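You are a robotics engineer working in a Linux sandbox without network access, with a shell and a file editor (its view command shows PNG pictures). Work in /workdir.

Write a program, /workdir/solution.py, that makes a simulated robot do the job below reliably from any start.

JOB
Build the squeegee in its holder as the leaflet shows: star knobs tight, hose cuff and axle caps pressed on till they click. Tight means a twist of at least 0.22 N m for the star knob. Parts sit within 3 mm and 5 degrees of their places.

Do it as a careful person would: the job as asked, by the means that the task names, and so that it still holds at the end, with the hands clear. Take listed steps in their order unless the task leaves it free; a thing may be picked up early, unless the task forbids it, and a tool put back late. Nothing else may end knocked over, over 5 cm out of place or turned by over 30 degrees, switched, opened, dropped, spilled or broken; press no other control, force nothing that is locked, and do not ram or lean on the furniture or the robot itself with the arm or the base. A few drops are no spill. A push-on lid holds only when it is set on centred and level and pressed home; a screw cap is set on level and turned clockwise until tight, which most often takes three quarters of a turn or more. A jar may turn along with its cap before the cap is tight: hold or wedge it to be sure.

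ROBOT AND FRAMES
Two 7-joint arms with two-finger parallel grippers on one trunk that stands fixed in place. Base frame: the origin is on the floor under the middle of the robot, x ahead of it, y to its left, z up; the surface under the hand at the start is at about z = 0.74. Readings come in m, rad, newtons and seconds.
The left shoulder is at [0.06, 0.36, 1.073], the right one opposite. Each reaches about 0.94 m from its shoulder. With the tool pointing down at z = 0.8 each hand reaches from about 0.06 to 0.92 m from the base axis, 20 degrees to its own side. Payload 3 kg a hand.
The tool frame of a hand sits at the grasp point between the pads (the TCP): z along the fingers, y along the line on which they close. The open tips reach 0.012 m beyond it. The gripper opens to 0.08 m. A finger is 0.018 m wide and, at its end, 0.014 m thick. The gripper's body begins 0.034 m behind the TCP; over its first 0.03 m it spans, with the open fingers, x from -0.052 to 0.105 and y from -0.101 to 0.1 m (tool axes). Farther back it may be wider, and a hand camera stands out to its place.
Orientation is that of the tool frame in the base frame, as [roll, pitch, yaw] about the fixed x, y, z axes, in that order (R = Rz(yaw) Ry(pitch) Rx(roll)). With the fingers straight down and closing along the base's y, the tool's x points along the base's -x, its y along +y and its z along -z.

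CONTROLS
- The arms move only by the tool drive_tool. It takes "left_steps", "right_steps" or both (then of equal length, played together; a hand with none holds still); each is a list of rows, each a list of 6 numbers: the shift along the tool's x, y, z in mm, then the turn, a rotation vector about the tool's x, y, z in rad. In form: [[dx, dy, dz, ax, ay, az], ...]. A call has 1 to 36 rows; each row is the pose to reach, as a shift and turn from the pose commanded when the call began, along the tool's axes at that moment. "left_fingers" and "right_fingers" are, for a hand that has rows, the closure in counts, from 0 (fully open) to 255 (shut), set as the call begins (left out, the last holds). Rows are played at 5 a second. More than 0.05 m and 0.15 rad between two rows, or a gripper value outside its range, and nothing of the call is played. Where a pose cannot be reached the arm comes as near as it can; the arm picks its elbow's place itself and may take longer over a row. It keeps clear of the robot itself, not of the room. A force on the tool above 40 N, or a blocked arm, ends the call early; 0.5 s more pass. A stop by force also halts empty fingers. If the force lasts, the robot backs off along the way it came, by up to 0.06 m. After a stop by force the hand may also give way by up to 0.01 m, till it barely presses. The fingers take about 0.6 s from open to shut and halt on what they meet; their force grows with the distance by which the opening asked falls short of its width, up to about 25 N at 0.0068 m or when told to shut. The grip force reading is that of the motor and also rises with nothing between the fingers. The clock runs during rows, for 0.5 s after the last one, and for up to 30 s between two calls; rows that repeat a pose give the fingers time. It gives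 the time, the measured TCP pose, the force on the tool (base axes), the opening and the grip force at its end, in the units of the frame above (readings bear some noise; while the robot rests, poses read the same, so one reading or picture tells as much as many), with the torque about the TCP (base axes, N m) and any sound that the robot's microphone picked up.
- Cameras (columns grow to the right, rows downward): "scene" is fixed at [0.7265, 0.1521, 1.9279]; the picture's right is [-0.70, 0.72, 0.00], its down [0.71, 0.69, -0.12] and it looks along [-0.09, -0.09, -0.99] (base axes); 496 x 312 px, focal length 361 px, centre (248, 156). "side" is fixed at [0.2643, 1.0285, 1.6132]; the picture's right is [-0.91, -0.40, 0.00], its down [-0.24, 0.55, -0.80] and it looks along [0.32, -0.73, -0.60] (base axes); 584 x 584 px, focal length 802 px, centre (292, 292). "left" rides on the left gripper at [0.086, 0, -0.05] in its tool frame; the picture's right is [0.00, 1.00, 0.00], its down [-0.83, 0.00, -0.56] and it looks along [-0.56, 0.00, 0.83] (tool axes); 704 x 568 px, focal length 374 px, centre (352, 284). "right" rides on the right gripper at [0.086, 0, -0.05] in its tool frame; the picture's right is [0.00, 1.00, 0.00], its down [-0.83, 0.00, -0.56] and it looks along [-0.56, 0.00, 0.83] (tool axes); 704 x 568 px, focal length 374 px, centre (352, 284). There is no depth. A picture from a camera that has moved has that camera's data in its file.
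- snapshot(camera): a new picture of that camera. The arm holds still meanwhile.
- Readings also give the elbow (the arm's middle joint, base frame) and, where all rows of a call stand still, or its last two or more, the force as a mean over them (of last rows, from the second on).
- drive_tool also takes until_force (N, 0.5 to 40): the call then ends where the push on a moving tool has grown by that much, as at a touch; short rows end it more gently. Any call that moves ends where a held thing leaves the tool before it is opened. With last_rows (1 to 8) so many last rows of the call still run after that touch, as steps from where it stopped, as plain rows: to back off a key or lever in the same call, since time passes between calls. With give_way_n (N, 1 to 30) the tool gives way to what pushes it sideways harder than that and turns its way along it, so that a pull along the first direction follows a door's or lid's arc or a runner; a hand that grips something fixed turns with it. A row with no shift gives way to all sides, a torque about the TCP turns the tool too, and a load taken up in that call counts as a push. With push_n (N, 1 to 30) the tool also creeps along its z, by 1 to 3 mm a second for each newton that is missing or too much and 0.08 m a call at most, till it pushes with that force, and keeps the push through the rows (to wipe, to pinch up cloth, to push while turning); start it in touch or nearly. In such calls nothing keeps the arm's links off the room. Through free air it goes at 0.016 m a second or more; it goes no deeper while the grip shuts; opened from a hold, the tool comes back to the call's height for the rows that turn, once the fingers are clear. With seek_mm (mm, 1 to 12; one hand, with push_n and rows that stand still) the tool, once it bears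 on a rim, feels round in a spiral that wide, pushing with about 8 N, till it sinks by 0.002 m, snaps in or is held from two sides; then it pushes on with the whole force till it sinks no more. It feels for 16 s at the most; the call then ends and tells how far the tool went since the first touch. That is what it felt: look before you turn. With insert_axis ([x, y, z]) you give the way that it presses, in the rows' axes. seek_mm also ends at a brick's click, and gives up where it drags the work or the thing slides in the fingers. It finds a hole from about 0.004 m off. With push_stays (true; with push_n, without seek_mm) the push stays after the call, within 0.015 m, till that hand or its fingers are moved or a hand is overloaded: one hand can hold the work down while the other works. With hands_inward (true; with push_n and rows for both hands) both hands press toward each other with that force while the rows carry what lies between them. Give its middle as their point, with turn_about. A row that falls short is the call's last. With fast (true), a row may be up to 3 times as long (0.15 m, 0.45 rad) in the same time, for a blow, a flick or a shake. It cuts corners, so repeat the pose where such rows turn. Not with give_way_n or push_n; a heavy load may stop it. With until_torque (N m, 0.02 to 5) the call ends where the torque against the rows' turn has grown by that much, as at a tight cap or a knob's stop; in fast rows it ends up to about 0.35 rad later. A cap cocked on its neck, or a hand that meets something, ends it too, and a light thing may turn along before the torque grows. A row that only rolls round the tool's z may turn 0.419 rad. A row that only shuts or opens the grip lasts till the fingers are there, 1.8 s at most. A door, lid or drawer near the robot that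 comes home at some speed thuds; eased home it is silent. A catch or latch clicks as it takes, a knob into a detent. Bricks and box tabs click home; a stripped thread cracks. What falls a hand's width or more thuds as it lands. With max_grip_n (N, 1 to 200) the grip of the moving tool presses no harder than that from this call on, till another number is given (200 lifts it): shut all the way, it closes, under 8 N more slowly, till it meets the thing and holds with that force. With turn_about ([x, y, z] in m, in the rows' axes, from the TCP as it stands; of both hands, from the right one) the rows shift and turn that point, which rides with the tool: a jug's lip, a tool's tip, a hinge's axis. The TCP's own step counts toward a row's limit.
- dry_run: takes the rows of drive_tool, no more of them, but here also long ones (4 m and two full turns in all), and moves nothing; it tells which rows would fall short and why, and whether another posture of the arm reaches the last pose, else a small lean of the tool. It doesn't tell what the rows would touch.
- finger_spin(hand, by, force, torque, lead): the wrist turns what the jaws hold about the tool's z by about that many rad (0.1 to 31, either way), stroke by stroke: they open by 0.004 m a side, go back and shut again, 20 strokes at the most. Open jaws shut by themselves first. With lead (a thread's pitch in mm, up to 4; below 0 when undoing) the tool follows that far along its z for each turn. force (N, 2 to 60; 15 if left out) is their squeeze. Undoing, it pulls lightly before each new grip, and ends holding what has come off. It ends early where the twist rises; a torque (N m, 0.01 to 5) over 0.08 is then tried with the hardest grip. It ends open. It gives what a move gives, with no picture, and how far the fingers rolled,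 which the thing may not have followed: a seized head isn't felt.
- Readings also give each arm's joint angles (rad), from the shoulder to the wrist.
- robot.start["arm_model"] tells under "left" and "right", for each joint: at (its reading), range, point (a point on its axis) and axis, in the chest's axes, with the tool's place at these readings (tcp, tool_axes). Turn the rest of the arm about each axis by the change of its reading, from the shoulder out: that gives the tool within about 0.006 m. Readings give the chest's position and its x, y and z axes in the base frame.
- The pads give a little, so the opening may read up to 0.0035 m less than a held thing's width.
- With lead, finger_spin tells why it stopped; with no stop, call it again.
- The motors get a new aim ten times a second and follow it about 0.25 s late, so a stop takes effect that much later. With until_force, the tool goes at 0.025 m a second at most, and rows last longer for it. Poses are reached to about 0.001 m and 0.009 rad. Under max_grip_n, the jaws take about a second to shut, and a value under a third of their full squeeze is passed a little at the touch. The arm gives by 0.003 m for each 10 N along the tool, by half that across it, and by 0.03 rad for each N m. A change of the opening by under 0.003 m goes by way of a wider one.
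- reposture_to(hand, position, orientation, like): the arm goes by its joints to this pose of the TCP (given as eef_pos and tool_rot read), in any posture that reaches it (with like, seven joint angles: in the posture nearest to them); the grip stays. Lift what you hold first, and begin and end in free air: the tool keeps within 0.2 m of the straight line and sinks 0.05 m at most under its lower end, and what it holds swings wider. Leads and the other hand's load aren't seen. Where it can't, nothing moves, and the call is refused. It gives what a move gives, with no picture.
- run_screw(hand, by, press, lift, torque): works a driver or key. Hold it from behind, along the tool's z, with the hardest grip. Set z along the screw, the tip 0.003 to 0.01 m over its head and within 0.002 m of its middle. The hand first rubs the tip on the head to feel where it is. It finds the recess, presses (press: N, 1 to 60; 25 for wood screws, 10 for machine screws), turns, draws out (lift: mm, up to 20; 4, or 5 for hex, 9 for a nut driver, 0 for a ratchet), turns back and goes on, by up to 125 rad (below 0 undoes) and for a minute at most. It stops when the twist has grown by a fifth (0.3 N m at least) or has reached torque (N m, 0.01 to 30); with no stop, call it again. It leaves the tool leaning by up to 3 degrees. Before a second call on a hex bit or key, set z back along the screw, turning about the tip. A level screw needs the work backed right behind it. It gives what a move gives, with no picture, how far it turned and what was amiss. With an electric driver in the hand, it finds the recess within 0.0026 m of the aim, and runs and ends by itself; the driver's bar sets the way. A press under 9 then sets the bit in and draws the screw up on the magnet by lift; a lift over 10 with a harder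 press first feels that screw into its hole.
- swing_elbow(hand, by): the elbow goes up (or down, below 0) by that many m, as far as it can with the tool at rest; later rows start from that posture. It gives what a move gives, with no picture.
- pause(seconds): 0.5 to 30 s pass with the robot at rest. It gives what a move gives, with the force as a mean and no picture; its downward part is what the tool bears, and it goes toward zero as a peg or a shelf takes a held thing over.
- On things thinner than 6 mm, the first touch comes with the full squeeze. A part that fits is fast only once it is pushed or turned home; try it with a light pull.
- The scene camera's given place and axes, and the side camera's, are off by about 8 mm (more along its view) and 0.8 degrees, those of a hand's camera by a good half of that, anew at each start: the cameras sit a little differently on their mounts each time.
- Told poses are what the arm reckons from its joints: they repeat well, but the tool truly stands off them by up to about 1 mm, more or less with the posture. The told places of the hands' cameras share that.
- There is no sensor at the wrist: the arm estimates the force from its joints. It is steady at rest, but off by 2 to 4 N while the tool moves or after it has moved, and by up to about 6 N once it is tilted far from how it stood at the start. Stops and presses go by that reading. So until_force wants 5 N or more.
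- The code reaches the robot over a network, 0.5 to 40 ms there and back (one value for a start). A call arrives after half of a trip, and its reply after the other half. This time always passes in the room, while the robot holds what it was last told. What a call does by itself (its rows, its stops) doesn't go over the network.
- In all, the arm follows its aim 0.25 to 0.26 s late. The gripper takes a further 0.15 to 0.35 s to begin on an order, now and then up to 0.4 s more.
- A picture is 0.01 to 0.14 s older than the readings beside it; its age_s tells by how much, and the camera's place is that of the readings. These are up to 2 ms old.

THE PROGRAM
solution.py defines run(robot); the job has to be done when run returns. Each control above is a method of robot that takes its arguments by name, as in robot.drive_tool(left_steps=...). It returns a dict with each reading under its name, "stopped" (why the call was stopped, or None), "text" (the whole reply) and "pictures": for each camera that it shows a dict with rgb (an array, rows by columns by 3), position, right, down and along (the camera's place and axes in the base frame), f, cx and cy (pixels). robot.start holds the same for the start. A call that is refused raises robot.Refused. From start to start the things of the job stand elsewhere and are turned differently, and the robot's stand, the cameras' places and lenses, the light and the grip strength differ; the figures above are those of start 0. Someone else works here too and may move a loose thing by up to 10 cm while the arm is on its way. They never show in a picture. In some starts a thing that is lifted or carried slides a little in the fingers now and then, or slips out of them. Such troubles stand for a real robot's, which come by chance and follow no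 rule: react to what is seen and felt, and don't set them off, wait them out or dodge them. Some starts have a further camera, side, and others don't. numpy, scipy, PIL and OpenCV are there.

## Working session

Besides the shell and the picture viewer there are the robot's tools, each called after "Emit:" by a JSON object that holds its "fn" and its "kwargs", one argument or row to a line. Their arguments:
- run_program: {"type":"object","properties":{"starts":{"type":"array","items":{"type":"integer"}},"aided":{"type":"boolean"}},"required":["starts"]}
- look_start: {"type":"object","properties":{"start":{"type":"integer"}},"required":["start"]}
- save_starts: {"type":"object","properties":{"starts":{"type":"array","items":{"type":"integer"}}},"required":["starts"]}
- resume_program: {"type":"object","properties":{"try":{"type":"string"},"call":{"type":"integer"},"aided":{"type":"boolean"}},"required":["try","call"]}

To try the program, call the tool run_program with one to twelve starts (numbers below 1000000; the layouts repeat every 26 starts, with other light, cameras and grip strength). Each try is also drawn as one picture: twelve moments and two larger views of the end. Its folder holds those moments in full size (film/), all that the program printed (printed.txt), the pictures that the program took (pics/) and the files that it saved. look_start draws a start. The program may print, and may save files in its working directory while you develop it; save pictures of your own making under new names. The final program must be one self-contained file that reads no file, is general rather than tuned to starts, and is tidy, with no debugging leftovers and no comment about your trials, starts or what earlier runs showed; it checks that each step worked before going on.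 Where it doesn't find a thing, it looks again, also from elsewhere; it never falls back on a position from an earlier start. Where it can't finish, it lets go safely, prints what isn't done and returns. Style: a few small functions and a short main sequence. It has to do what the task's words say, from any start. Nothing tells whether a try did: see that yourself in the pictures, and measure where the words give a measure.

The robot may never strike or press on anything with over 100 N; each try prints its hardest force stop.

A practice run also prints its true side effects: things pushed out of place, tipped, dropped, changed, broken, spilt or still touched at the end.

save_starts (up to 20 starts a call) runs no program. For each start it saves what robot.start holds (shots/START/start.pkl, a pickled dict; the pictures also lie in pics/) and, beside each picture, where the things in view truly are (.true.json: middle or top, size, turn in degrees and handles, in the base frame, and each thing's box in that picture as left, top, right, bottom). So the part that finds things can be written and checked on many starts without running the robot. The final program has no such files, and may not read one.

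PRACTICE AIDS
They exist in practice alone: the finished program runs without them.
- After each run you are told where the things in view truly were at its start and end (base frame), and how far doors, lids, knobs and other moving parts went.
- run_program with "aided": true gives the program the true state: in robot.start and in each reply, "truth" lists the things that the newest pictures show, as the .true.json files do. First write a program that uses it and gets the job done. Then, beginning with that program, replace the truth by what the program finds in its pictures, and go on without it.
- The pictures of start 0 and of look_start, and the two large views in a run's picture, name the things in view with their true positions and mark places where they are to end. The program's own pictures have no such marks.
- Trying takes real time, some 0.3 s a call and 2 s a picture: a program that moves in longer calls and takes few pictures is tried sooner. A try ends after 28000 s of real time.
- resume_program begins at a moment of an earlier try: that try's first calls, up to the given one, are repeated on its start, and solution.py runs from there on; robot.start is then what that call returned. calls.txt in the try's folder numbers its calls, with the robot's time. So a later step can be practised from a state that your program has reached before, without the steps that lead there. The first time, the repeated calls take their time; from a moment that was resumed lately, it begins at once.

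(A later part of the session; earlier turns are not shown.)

View /tmp/a.png

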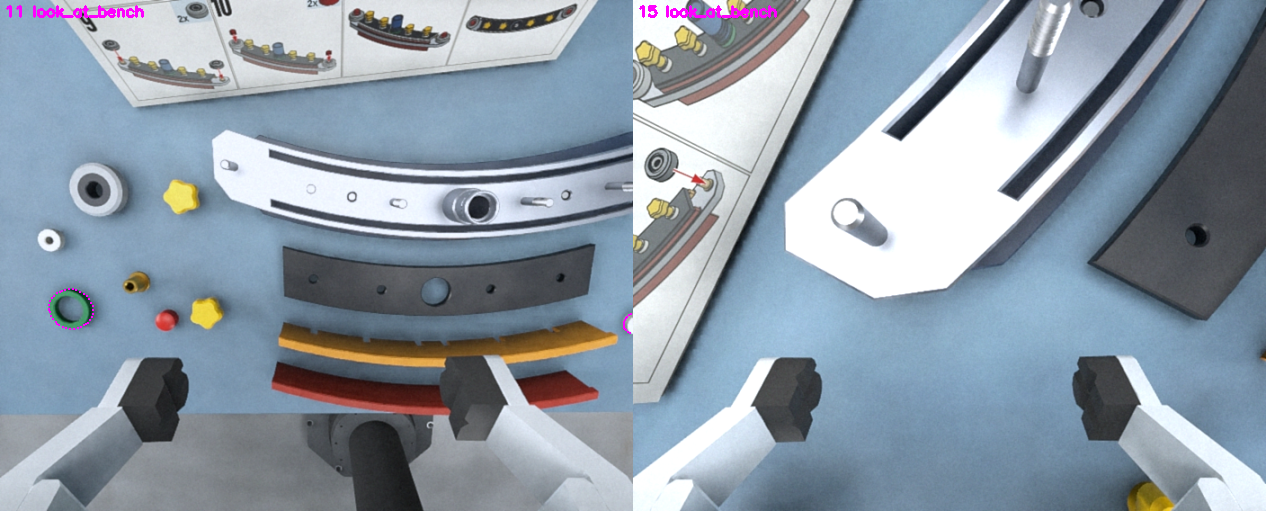

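```bash
cd /workdir && ls && wc -l src/*.py dev/*.py && cat build.sh
```

```text
__pycache__
build.sh
dev
pics
res.sh
runs
shots
solution.py
src
start0
tools
  214 src/10_geometry.py
  163 src/20_hand.py
  326 src/30_vision.py
  139 src/40_survey.py
  184 src/45_plan.py
   46 src/48_check.py
  124 src/50_arcs.py
  180 src/60_round.py
  100 src/70_body.py
   73 src/80_run.py
  131 dev/debug.py
   12 dev/e1.py
   24 dev/e2.py
   29 dev/e3.py
   21 dev/e4.py
   21 dev/e5.py
   50 dev/lib0.py
   13 dev/t1.py
   18 dev/t2.py
   13 dev/t3.py
 1881 total
#!/bin/bash
# build.sh final | build.sh [before-hooks file] ; DEV='python line' is appended after the hooks
cd /workdir
if [ "$1" = final ]; then cat src/*.py > solution.py
else cat src/*.py "$@" dev/debug.py > solution.py; echo "$DEV" >> solution.py; fi
python3 -m py_compile solution.py
[15:25] shuffle drive (pads rubbing) rocks the body, slow. Roll-only strokes with lean: tilt torque .6-1 Nm, 3.9 s/stroke, no real-time gain. Sim is ~3-5x slower than sim time once a knob is on. Keep cone strokes. Knob can slide 3 mm/tilt 5deg in fingers (still went on).
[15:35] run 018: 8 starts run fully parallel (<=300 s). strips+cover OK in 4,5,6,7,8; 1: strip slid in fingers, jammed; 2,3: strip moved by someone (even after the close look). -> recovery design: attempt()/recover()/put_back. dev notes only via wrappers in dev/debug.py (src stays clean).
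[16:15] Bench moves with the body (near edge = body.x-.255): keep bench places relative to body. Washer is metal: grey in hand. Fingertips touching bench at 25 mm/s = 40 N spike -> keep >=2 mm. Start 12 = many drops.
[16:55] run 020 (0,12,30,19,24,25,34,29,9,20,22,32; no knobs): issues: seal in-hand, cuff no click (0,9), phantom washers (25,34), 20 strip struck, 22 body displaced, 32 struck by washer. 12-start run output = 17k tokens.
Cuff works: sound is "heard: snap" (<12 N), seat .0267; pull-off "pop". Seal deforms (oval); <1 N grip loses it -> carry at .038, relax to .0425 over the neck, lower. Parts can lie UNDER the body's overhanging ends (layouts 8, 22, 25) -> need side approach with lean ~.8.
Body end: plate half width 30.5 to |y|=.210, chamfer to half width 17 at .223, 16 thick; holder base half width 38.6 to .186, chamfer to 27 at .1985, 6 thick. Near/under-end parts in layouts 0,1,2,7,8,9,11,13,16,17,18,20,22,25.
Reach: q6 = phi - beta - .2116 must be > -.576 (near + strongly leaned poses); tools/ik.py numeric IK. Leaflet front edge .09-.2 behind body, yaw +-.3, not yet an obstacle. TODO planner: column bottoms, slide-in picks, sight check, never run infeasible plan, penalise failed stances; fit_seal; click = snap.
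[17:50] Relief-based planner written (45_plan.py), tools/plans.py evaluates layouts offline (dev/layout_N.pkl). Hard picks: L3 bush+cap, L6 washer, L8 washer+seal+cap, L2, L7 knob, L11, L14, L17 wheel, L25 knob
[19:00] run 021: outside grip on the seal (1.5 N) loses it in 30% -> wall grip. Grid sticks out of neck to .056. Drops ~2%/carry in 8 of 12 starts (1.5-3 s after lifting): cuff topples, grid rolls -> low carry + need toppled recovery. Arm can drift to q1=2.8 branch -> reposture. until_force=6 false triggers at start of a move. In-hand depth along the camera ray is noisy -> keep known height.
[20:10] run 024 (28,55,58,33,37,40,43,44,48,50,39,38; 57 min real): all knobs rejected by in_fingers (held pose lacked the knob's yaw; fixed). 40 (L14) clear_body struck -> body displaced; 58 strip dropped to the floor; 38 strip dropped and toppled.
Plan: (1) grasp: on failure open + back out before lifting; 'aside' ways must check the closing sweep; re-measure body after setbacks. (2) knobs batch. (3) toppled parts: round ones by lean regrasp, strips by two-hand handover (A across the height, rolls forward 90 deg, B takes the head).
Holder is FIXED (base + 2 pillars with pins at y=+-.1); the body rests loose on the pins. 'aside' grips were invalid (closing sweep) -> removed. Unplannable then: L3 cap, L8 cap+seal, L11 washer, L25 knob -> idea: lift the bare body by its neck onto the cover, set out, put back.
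```

```bash
cd /workdir && cat src/10_geometry.py src/20_hand.py
```

```text
"""Builds the squeegee in its holder, step by step as the leaflet shows.

Each hand first calibrates its camera on the slots of the squeegee body. Each part is then
found by its colour, measured by fitting its outline, measured again in the fingers, set on
with a guarded move and checked. The tool leans away from the shoulder to gain reach.
Lengths are in metres and angles in radians; a pose is a 4 x 4 matrix in the base frame.
"""
import re
from contextlib import suppress
from copy import copy
from dataclasses import dataclass, field, replace
from functools import cache
from itertools import product

import cv2
import numpy as np
from scipy.optimize import least_squares
from scipy.spatial.transform import Rotation

TABLE = 0.74
PLATE, PLATE_THICKNESS = 0.052, 0.016   # the top of the body over the bench
ARC = 0.6                   # radius of the body, the strips and the cover
SLOT_OFFSET, SLOT_HALF_WIDTH, SLOT_END = 0.022, 0.0032, 0.1727
STUDS, AXLES = (0.135, 0.06, -0.06, -0.135), (0.205, -0.205)
STUD_TOP, AXLE_TOP, NECK_TOP = 0.0345, 0.0315, 0.047     # over the top of the body
LOBE = 2 * np.pi / 5        # from one lobe of a knob to the next
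LEAD = 0.00125 / 2 / np.pi  # how far a knob sinks for each radian
TIGHT = 0.4                 # N m: the 0.22 asked for, and the error of the reading
UPPER_ARM, FOREARM = 0.3266, 0.3928
OVER_PINS = TABLE + PLATE + PLATE_THICKNESS + 0.006
AWKWARD = 2.5               # the cost from which a way to grip a part is avoided
TRAVEL = 0.93               # height of the TCP between places
POSTURE = [-0.25, 0.25, 0, 2.0, -0.1, 0.7, -2.8]    # joint angles of an arm at rest


class Setback(Exception):
    """A step did not go as planned."""


# ---------------------------------------------------------------- poses

def shift(x=0.0, y=0.0, z=0.0):
    pose = np.eye(4)
    pose[:3, 3] = x, y, z
    return pose


def turn(x=0.0, y=0.0, z=0.0):
    pose = np.eye(4)
    pose[:3, :3] = Rotation.from_rotvec([x, y, z]).as_matrix()
    return pose


def twist(step):
    return shift(*step[:3]) @ turn(*step[3:])


def untwist(pose):
    return np.r_[pose[:3, 3], Rotation.from_matrix(pose[:3, :3]).as_rotvec()]


def apply(pose, points):
    return np.asarray(points) @ pose[:3, :3].T + pose[:3, 3]


inv = np.linalg.inv
DOWN = np.diag([-1.0, 1.0, -1.0, 1.0])


def tool(position, yaw, lean=0.0, roll=0.0):
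    """A tool pose. At yaw 0 the camera is on the robot's side; a lean lifts the camera."""
    return shift(*position) @ turn(z=yaw) @ turn(y=lean) @ turn(x=roll) @ DOWN


def raised(pose, by):
    return shift(z=by) @ pose


def at_height(pose, z):
    return raised(pose, z - pose[2, 3])


def heading(pose):
    return np.arctan2(pose[1, 0], pose[0, 0])


def wrapped(angle):
    return (angle + np.pi) % (2 * np.pi) - np.pi


def distance(a, b):
    return np.linalg.norm(a[:3, 3] - b[:3, 3])


def sag(y):
    """How far the arc runs ahead of its middle at y."""
    return ARC - np.sqrt(ARC ** 2 - np.square(y))


def on_arc(y, z=0.0, x=0.0):
    return shift(sag(y) + x, y, z)


def slid(pose, by):
    """The pose of an arc that has slid along itself."""
    return pose @ shift(ARC) @ turn(z=by / ARC) @ shift(-ARC)


# ---------------------------------------------------------------- parts

def ring(radius, z, count=32, lobes=0.0):
    angle = np.linspace(0, 2 * np.pi, count, endpoint=False)
    radius = radius + lobes * np.cos(5 * angle)
    return np.c_[radius * np.cos(angle), radius * np.sin(angle), np.full(count, z)]


def turned(*profile):
    """A convex turned piece, from (radius, height) pairs in millimetres."""
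    return [np.vstack([ring(r / 1000, z / 1000) for r, z in profile])]


def pillar(y, radius, foot, top):
    """A round piece that stands on the arc at y."""
    return apply(on_arc(y), np.vstack([ring(radius, foot), ring(radius, top)]))


def swept(half_length, *sections):
    """Convex pieces of an arc, from cross-sections of (half width, height) in millimetres."""
    pieces, stations = [], np.linspace(-half_length, half_length, 19)
    for section in sections:
        cuts = [[(sag(y) + side * w / 1000, y, z / 1000) for w, z in section for side in (-1, 1)]
                for y in stations]
        pieces += [np.array(a + b) for a, b in zip(cuts, cuts[1:])]
    return pieces


def slab(half_length, half_width, tip, tip_width, *heights):
    """Convex pieces of a flat arc with chamfered ends."""
    ends = [np.array([(sag(y) + side * w / 1000, end * y, z / 1000) for side in (-1, 1) for z in heights
                      for y, w in ((half_length, half_width), (tip, tip_width))]) for end in (-1, 1)]
    return swept(half_length, [(half_width, z) for z in heights]) + ends


def star():
    """Convex pieces of the star knob: its hub and the wedges of its five-lobed head."""
    rings = [ring(r / 1000, z / 1000, 40, 0.00175) for r, z in ((14.9, 13.8), (15.7, 14.7), (15.7, 24), (13.7, 26))]
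    wedges = [np.array([r[j] for r in rings for j in (i - 1, i)] + [(0, 0, 0.0138), (0, 0, 0.026)])
              for i in range(40)]
    return wedges + turned((8.2, 0), (9.2, 1), (9.2, 14))


@dataclass(eq=False)
class Kind:
    name: str
    pieces: list
    contrast: tuple         # weights of R, G and B in which the part outshines its background
    hue: tuple              # log(R/G) and log(B/G) under the bench's white balance, where it is pale
    grip_width: float
    grip_height: float = 0.002                  # of the fingertips over the part's foot
    brightness: tuple = (25, 400)
    hue_spread: float = 0.3
    fill: float = 0.6                           # least share of its outline that has this colour
    rims: list = field(default_factory=list)    # dark holes in the top, as (x, y, z, radius)
    wall: float = 0.0                           # how far off its axis a ring is taken by its wall
    squeeze: float = 200

    def __post_init__(self):
        corners = np.vstack(self.pieces)
        radii = np.linalg.norm(corners[:, :2], axis=1)
        self.height, self.radius = corners[:, 2].max(), radii.max()
        self.grip_top = corners[radii > min(self.grip_width / 2, self.radius) - 0.0002, 2].max()


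@dataclass(eq=False)
class Part:
    kind: Kind
    pose: np.ndarray
    score: float = 0.0


WARM, WHITE = (1, 0, -1), (1, 0, 0)
STRIP = swept(0.17, [(1.4, 0), (2.2, 1), (2.2, 40)], [(4.8, 40), (4.8, 48.2), (4, 49)])
PLAIN = Kind("plain rubber strip", STRIP, (1, -1, 0), (0.85, -0.05), 0.0096)
NOTCHED = Kind("notched rubber strip", STRIP, (0, 1, -1), (0.41, -0.87), 0.0096)
COVER = Kind("clamp cover", swept(0.168, [(27.5, 0), (27.5, 9)]), (0, 0, -1), (-0.04, 0.09), 0.055,
             brightness=(40, 125), hue_spread=0.12)
WASHER = Kind("thick washer", turned((11.5, 0), (12.15, 0.6), (12.15, 7.4), (11.5, 8)), (2, 0, -1.3), (-0.02, 0.03),
              0.024, brightness=(140, 400), hue_spread=0.11)
KNOB = Kind("star knob", star(), WARM, (0.04, -0.55), 0.034, 0.0085, brightness=(70, 400))
GRID = Kind("debris grid", turned((11, 0), (11, 17.4), (10.4, 18)), WARM, (0.6, -0.41), 0.022, 0.0105, hue_spread=0.34,
            fill=0.45)
SEAL = Kind("neck seal", turned((22, 0), (22.6, 0.7), (22.6, 7.3), (22, 8)), (-1, 2, -1), (-0.72, -0.32), 0.009,
            0.003, hue_spread=0.45, fill=0.45, wall=0.018, squeeze=6)
CUFF = Kind("hose cuff", turned((18.6, 0), (19.6, 1), (19.6, 49.6), (18.6, 50.6)), (-1.4, 0, 1), (-0.7, 0.55),
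            0.039, 0.028)
BUSH = Kind("flanged bush", turned((11.4, 0), (11.9, 0.5), (11.9, 2.5)) + turned((8, 2.5), (8, 19.6), (6.5, 21)),
            WARM, (0.13, -0.52), 0.016, 0.005, hue_spread=0.4)
WHEEL = Kind("bumper wheel", turned((25.5, 0), (27, 1.5), (27, 15.5), (25.5, 17)), WHITE, (-0.03, 0.04), 0.054,
             0.006, brightness=(150, 400), hue_spread=0.12, fill=0.45, rims=[(0, 0, 0.017, 0.0168)])
CAP = Kind("axle cap", turned((10.3, 0), (11, 0.7), (11, 12.4), (7, 14.5), (1, 15.2)), (1, -1, 0), (0.75, -0.02),
           0.022, 0.002)
ARCS = (PLAIN, NOTCHED, COVER)
ROUND = (WASHER, KNOB, GRID, SEAL, CUFF, BUSH, WHEEL, CAP)
# What shows best of a part in the fingers and of one that is sunk into the body, and which marks another's post.
HUBS = {WHEEL: replace(WHEEL, pieces=turned((16.8, 17), (16.8, 17.1)), contrast=(-1, 0, 0), rims=[])}
SHOWING = {PLAIN: STRIP[18:], NOTCHED: STRIP[18:], GRID: turned((11, 13), (11, 17.4), (10.4, 18))}
GUIDES = {KNOB: WASHER, CUFF: SEAL, WHEEL: BUSH, CAP: WHEEL}

PINS, PIN_RADIUS = (0.1, -0.1), 0.0035
POSTS = [(0, 0.015, NECK_TOP), *((y, 0.004, STUD_TOP) for y in STUDS), *((y, 0.004, AXLE_TOP) for y in AXLES)]
POST_PIECES = [pillar(y, radius, 0, top) for y, radius, top in POSTS]
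BODY = Kind("squeegee body", slab(0.21, 30.5, 0.223, 17, -16, 0) + POST_PIECES, (1 / 3, 1 / 3, 1 / 3), (0, 0), 0.03)
HOLDER = (slab(0.186, 38.6, 0.1985, 27, -52, -46) + [pillar(y, 0.012, -0.046, -0.012) for y in PINS]
          + [pillar(y, PIN_RADIUS, -0.012, 0) for y in PINS] + [pillar(y, 0.008, -0.046, -0.04) for y in (0.17, -0.17)])


# ---------------------------------------------------------------- moving

class Hand:
    """One arm with its gripper and camera. Both hands share one dict of readings."""

    def __init__(self, robot, name, readings):
        self.robot, self.name, self.readings = robot, name, readings
        self.side = 1 if name == "left" else -1
        model = robot.start["arm_model"][name]
        self.shoulder = np.add(readings["chest position"], model["point"][0])
        self.aim = self.pose
        self.mount = np.zeros(6)        # true place of the camera, from its told place
        self.body = None                # the squeegee body as this hand sees it
        self.gain = bench_gain(robot.start["pictures"][name])
        self.source = None              # the pose in which it took what it holds
        self.clicked = False

    def read(self, what):
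        return np.array(self.readings[f"{self.name}_{what}"])

    @property
    def pose(self):
        pose = shift(*self.read("eef_pos"))
        pose[:3, :3] = Rotation.from_euler("xyz", self.read("tool_rot")).as_matrix()
        return pose

    @property
    def width(self):
        return float(self.read("gripper_width"))

    def bearing(self, position):
        return np.arctan2(position[1] - self.shoulder[1], position[0] - self.shoulder[0])

    def wrist(self, pose):
        """How far the shoulder is from the wrist along and across the tool, and the last joint's turn."""
        x, y, z = (self.shoulder - pose[:3, 3]) @ pose[:3, :3]
        middle = -self.side * 0.8
        return z + 0.207, np.hypot(x, y) - 0.088, middle + wrapped(np.arctan2(y, x) - middle)

    def angles(self, pose):
        """Position, tilt vector and yaw of a tool pose, the yaw within the wrist's travel."""
        axis = np.cross([0, 0, -1], pose[:3, 2])
        sine = np.linalg.norm(axis)
        tilt = axis * np.arctan2(sine, -pose[2, 2]) / max(sine, 1e-12)
        near = self.bearing(pose[:3, 3]) + self.wrist(pose)[2]
        return np.r_[pose[:3, 3], tilt, near + wrapped(heading(turn(*-tilt) @ pose @ DOWN) - near)]

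    def reaches(self, *poses, spare=0.006):
        """Whether the arm is long enough for the poses, and its last two joints have the travel."""
        for along, across, roll in map(self.wrist, poses):
            length = np.hypot(along, across)
            if not (0.25 < length < UPPER_ARM + FOREARM - spare and -3.55 < self.side * roll < 1.98):
                return False
            elbow = np.arccos((length ** 2 + FOREARM ** 2 - UPPER_ARM ** 2) / (2 * length * FOREARM))
            if np.arctan2(across, -along) - elbow < -0.33:
                return False
        return True

    def play(self, poses, width=None, **options):
        """Plays one row for each pose. Returns why the call ended early, or None."""
        rows = [untwist(inv(self.aim) @ pose) * [1000, 1000, 1000, 1, 1, 1] for pose in poses]
        options[self.name + "_steps"] = np.round(rows, 5).tolist()
        if width is not None:
            options[self.name + "_fingers"] = int(np.clip(round(255 * (1 - width / 0.08)), 0, 255))
        try:
            reply = self.robot.drive_tool(**options)
        except self.robot.Refused as refusal:
            raise Setback(f"a move was refused: {refusal}") from refusal
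        self.readings.update(reply)
        self.clicked |= bool(re.search(r"heard:.*(click|snap)", reply["text"]))
        short = "out of reach" if "out of reach" in reply["text"] else None
        ended = reply["stopped"] or short
        self.aim = self.pose if ended else poses[-1]
        return ended

    def path(self, goals, pace):
        poses, start = [], self.angles(self.aim)
        for goal in map(self.angles, goals):
            step = goal - start
            swing = np.linalg.norm(step[3:6]) + abs(step[6])
            count = int(max(np.linalg.norm(step[:3]) / pace, swing / 0.14)) + 1
            for q in np.linspace(start, goal, count + 1)[1:]:
                poses.append(shift(*q[:3]) @ turn(*q[3:6]) @ turn(z=q[6]) @ DOWN)
            start = goal
        return poses

    def go(self, *goals, width=None, pace=0.045, settle=2):
        """Moves through free air by way of the goals."""
        poses = self.path(goals, pace)
        poses += poses[-1:] * settle
        while poses:
            swings = [np.linalg.norm(untwist(inv(self.aim) @ pose)[3:]) for pose in poses[:36]]
            count = next((i for i, swing in enumerate(swings) if swing > 2.8), len(swings))
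            ended = self.play(poses[:count], width)
            if ended:
                raise Setback(f"the {self.name} hand was stopped: {ended}")
            poses, width = poses[count:], None
        if settle and distance(self.pose, self.aim) > 0.001:
            self.aim = self.pose

    def trim(self, goal, width=None):
        """Moves to the goal and takes up what the arm leaves of the way."""
        self.go(goal, width=width)
        miss = untwist(inv(self.pose) @ goal)
        if np.linalg.norm(miss[:3]) > 0.0004 or np.linalg.norm(miss[3:]) > 0.004:
            self.play([self.aim @ twist(miss)] * 2)

    def travel(self, goal, width=None, height=TRAVEL, pace=0.045):
        """Goes up, across and down to the goal."""
        up = at_height(self.aim, max(height, self.aim[2, 3]))
        self.go(up, at_height(goal, max(height, goal[2, 3])), goal, width=width, pace=pace)

    def feel(self, *goals, force=6, pace=0.004):
        """Moves gently by way of the goals. Returns whether it met something."""
        poses = self.path(goals, pace)[:35]
        met = self.play(poses + poses[-1:], until_force=force)
        if met and force < 8:       # the reading jumps in free air too, so a light touch has to be felt twice
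            poses = poses[np.argmin([distance(pose, self.pose) for pose in poses]) + 1:] + poses[-1:]
            met = self.play(poses, until_force=force)
        return bool(met)

    def seek(self, force=10):
        """Presses down and feels round for the way in. Returns whether it found one."""
        ended = self.play([self.aim] * 2, push_n=force, seek_mm=4, insert_axis=(-self.aim[2, :3]).tolist())
        self.aim = self.pose
        return bool(ended)

    def grip(self, width, squeeze=200):
        self.play([self.aim], width, max_grip_n=squeeze)

    def take(self, kind, squeeze=None):
        """Shuts the fingers on a part and checks that they hold it."""
        self.grip(0, squeeze or kind.squeeze)
        if not -0.005 < self.width - kind.grip_width < 0.006:
            raise Setback(f"the fingers missed the {kind.name}")
        self.source, self.clicked = self.aim, False

    def let_go(self, play=0.008):
        self.grip(self.width + play)
        self.source = None
        self.go(raised(self.aim, 0.05))

    def look(self):
        return View(self.robot.snapshot(camera=self.name)["pictures"][self.name], self)

    @property
    def twisted(self):
        """Whether the shoulder has drifted toward a posture in which it runs out of travel."""
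        return abs(self.read("joint angles")[[0, 2]]).max() > 1.25

    def park(self):
        rest = tool(np.r_[self.shoulder[:2] + [0.62, self.side * 0.15], 1.0], -self.side * 2.6, 0.2)
        with suppress(Setback):
            if distance(self.aim, rest) > 0.01:
                self.travel(rest)
        if self.twisted and self.aim[2, 3] > TRAVEL - 0.01:
            with suppress(self.robot.Refused):
                self.readings.update(self.robot.reposture_to(
                    hand=self.name, position=rest[:3, 3].tolist(), like=POSTURE,
                    orientation=Rotation.from_matrix(rest[:3, :3]).as_euler("xyz").tolist()))
                self.aim = self.pose
```

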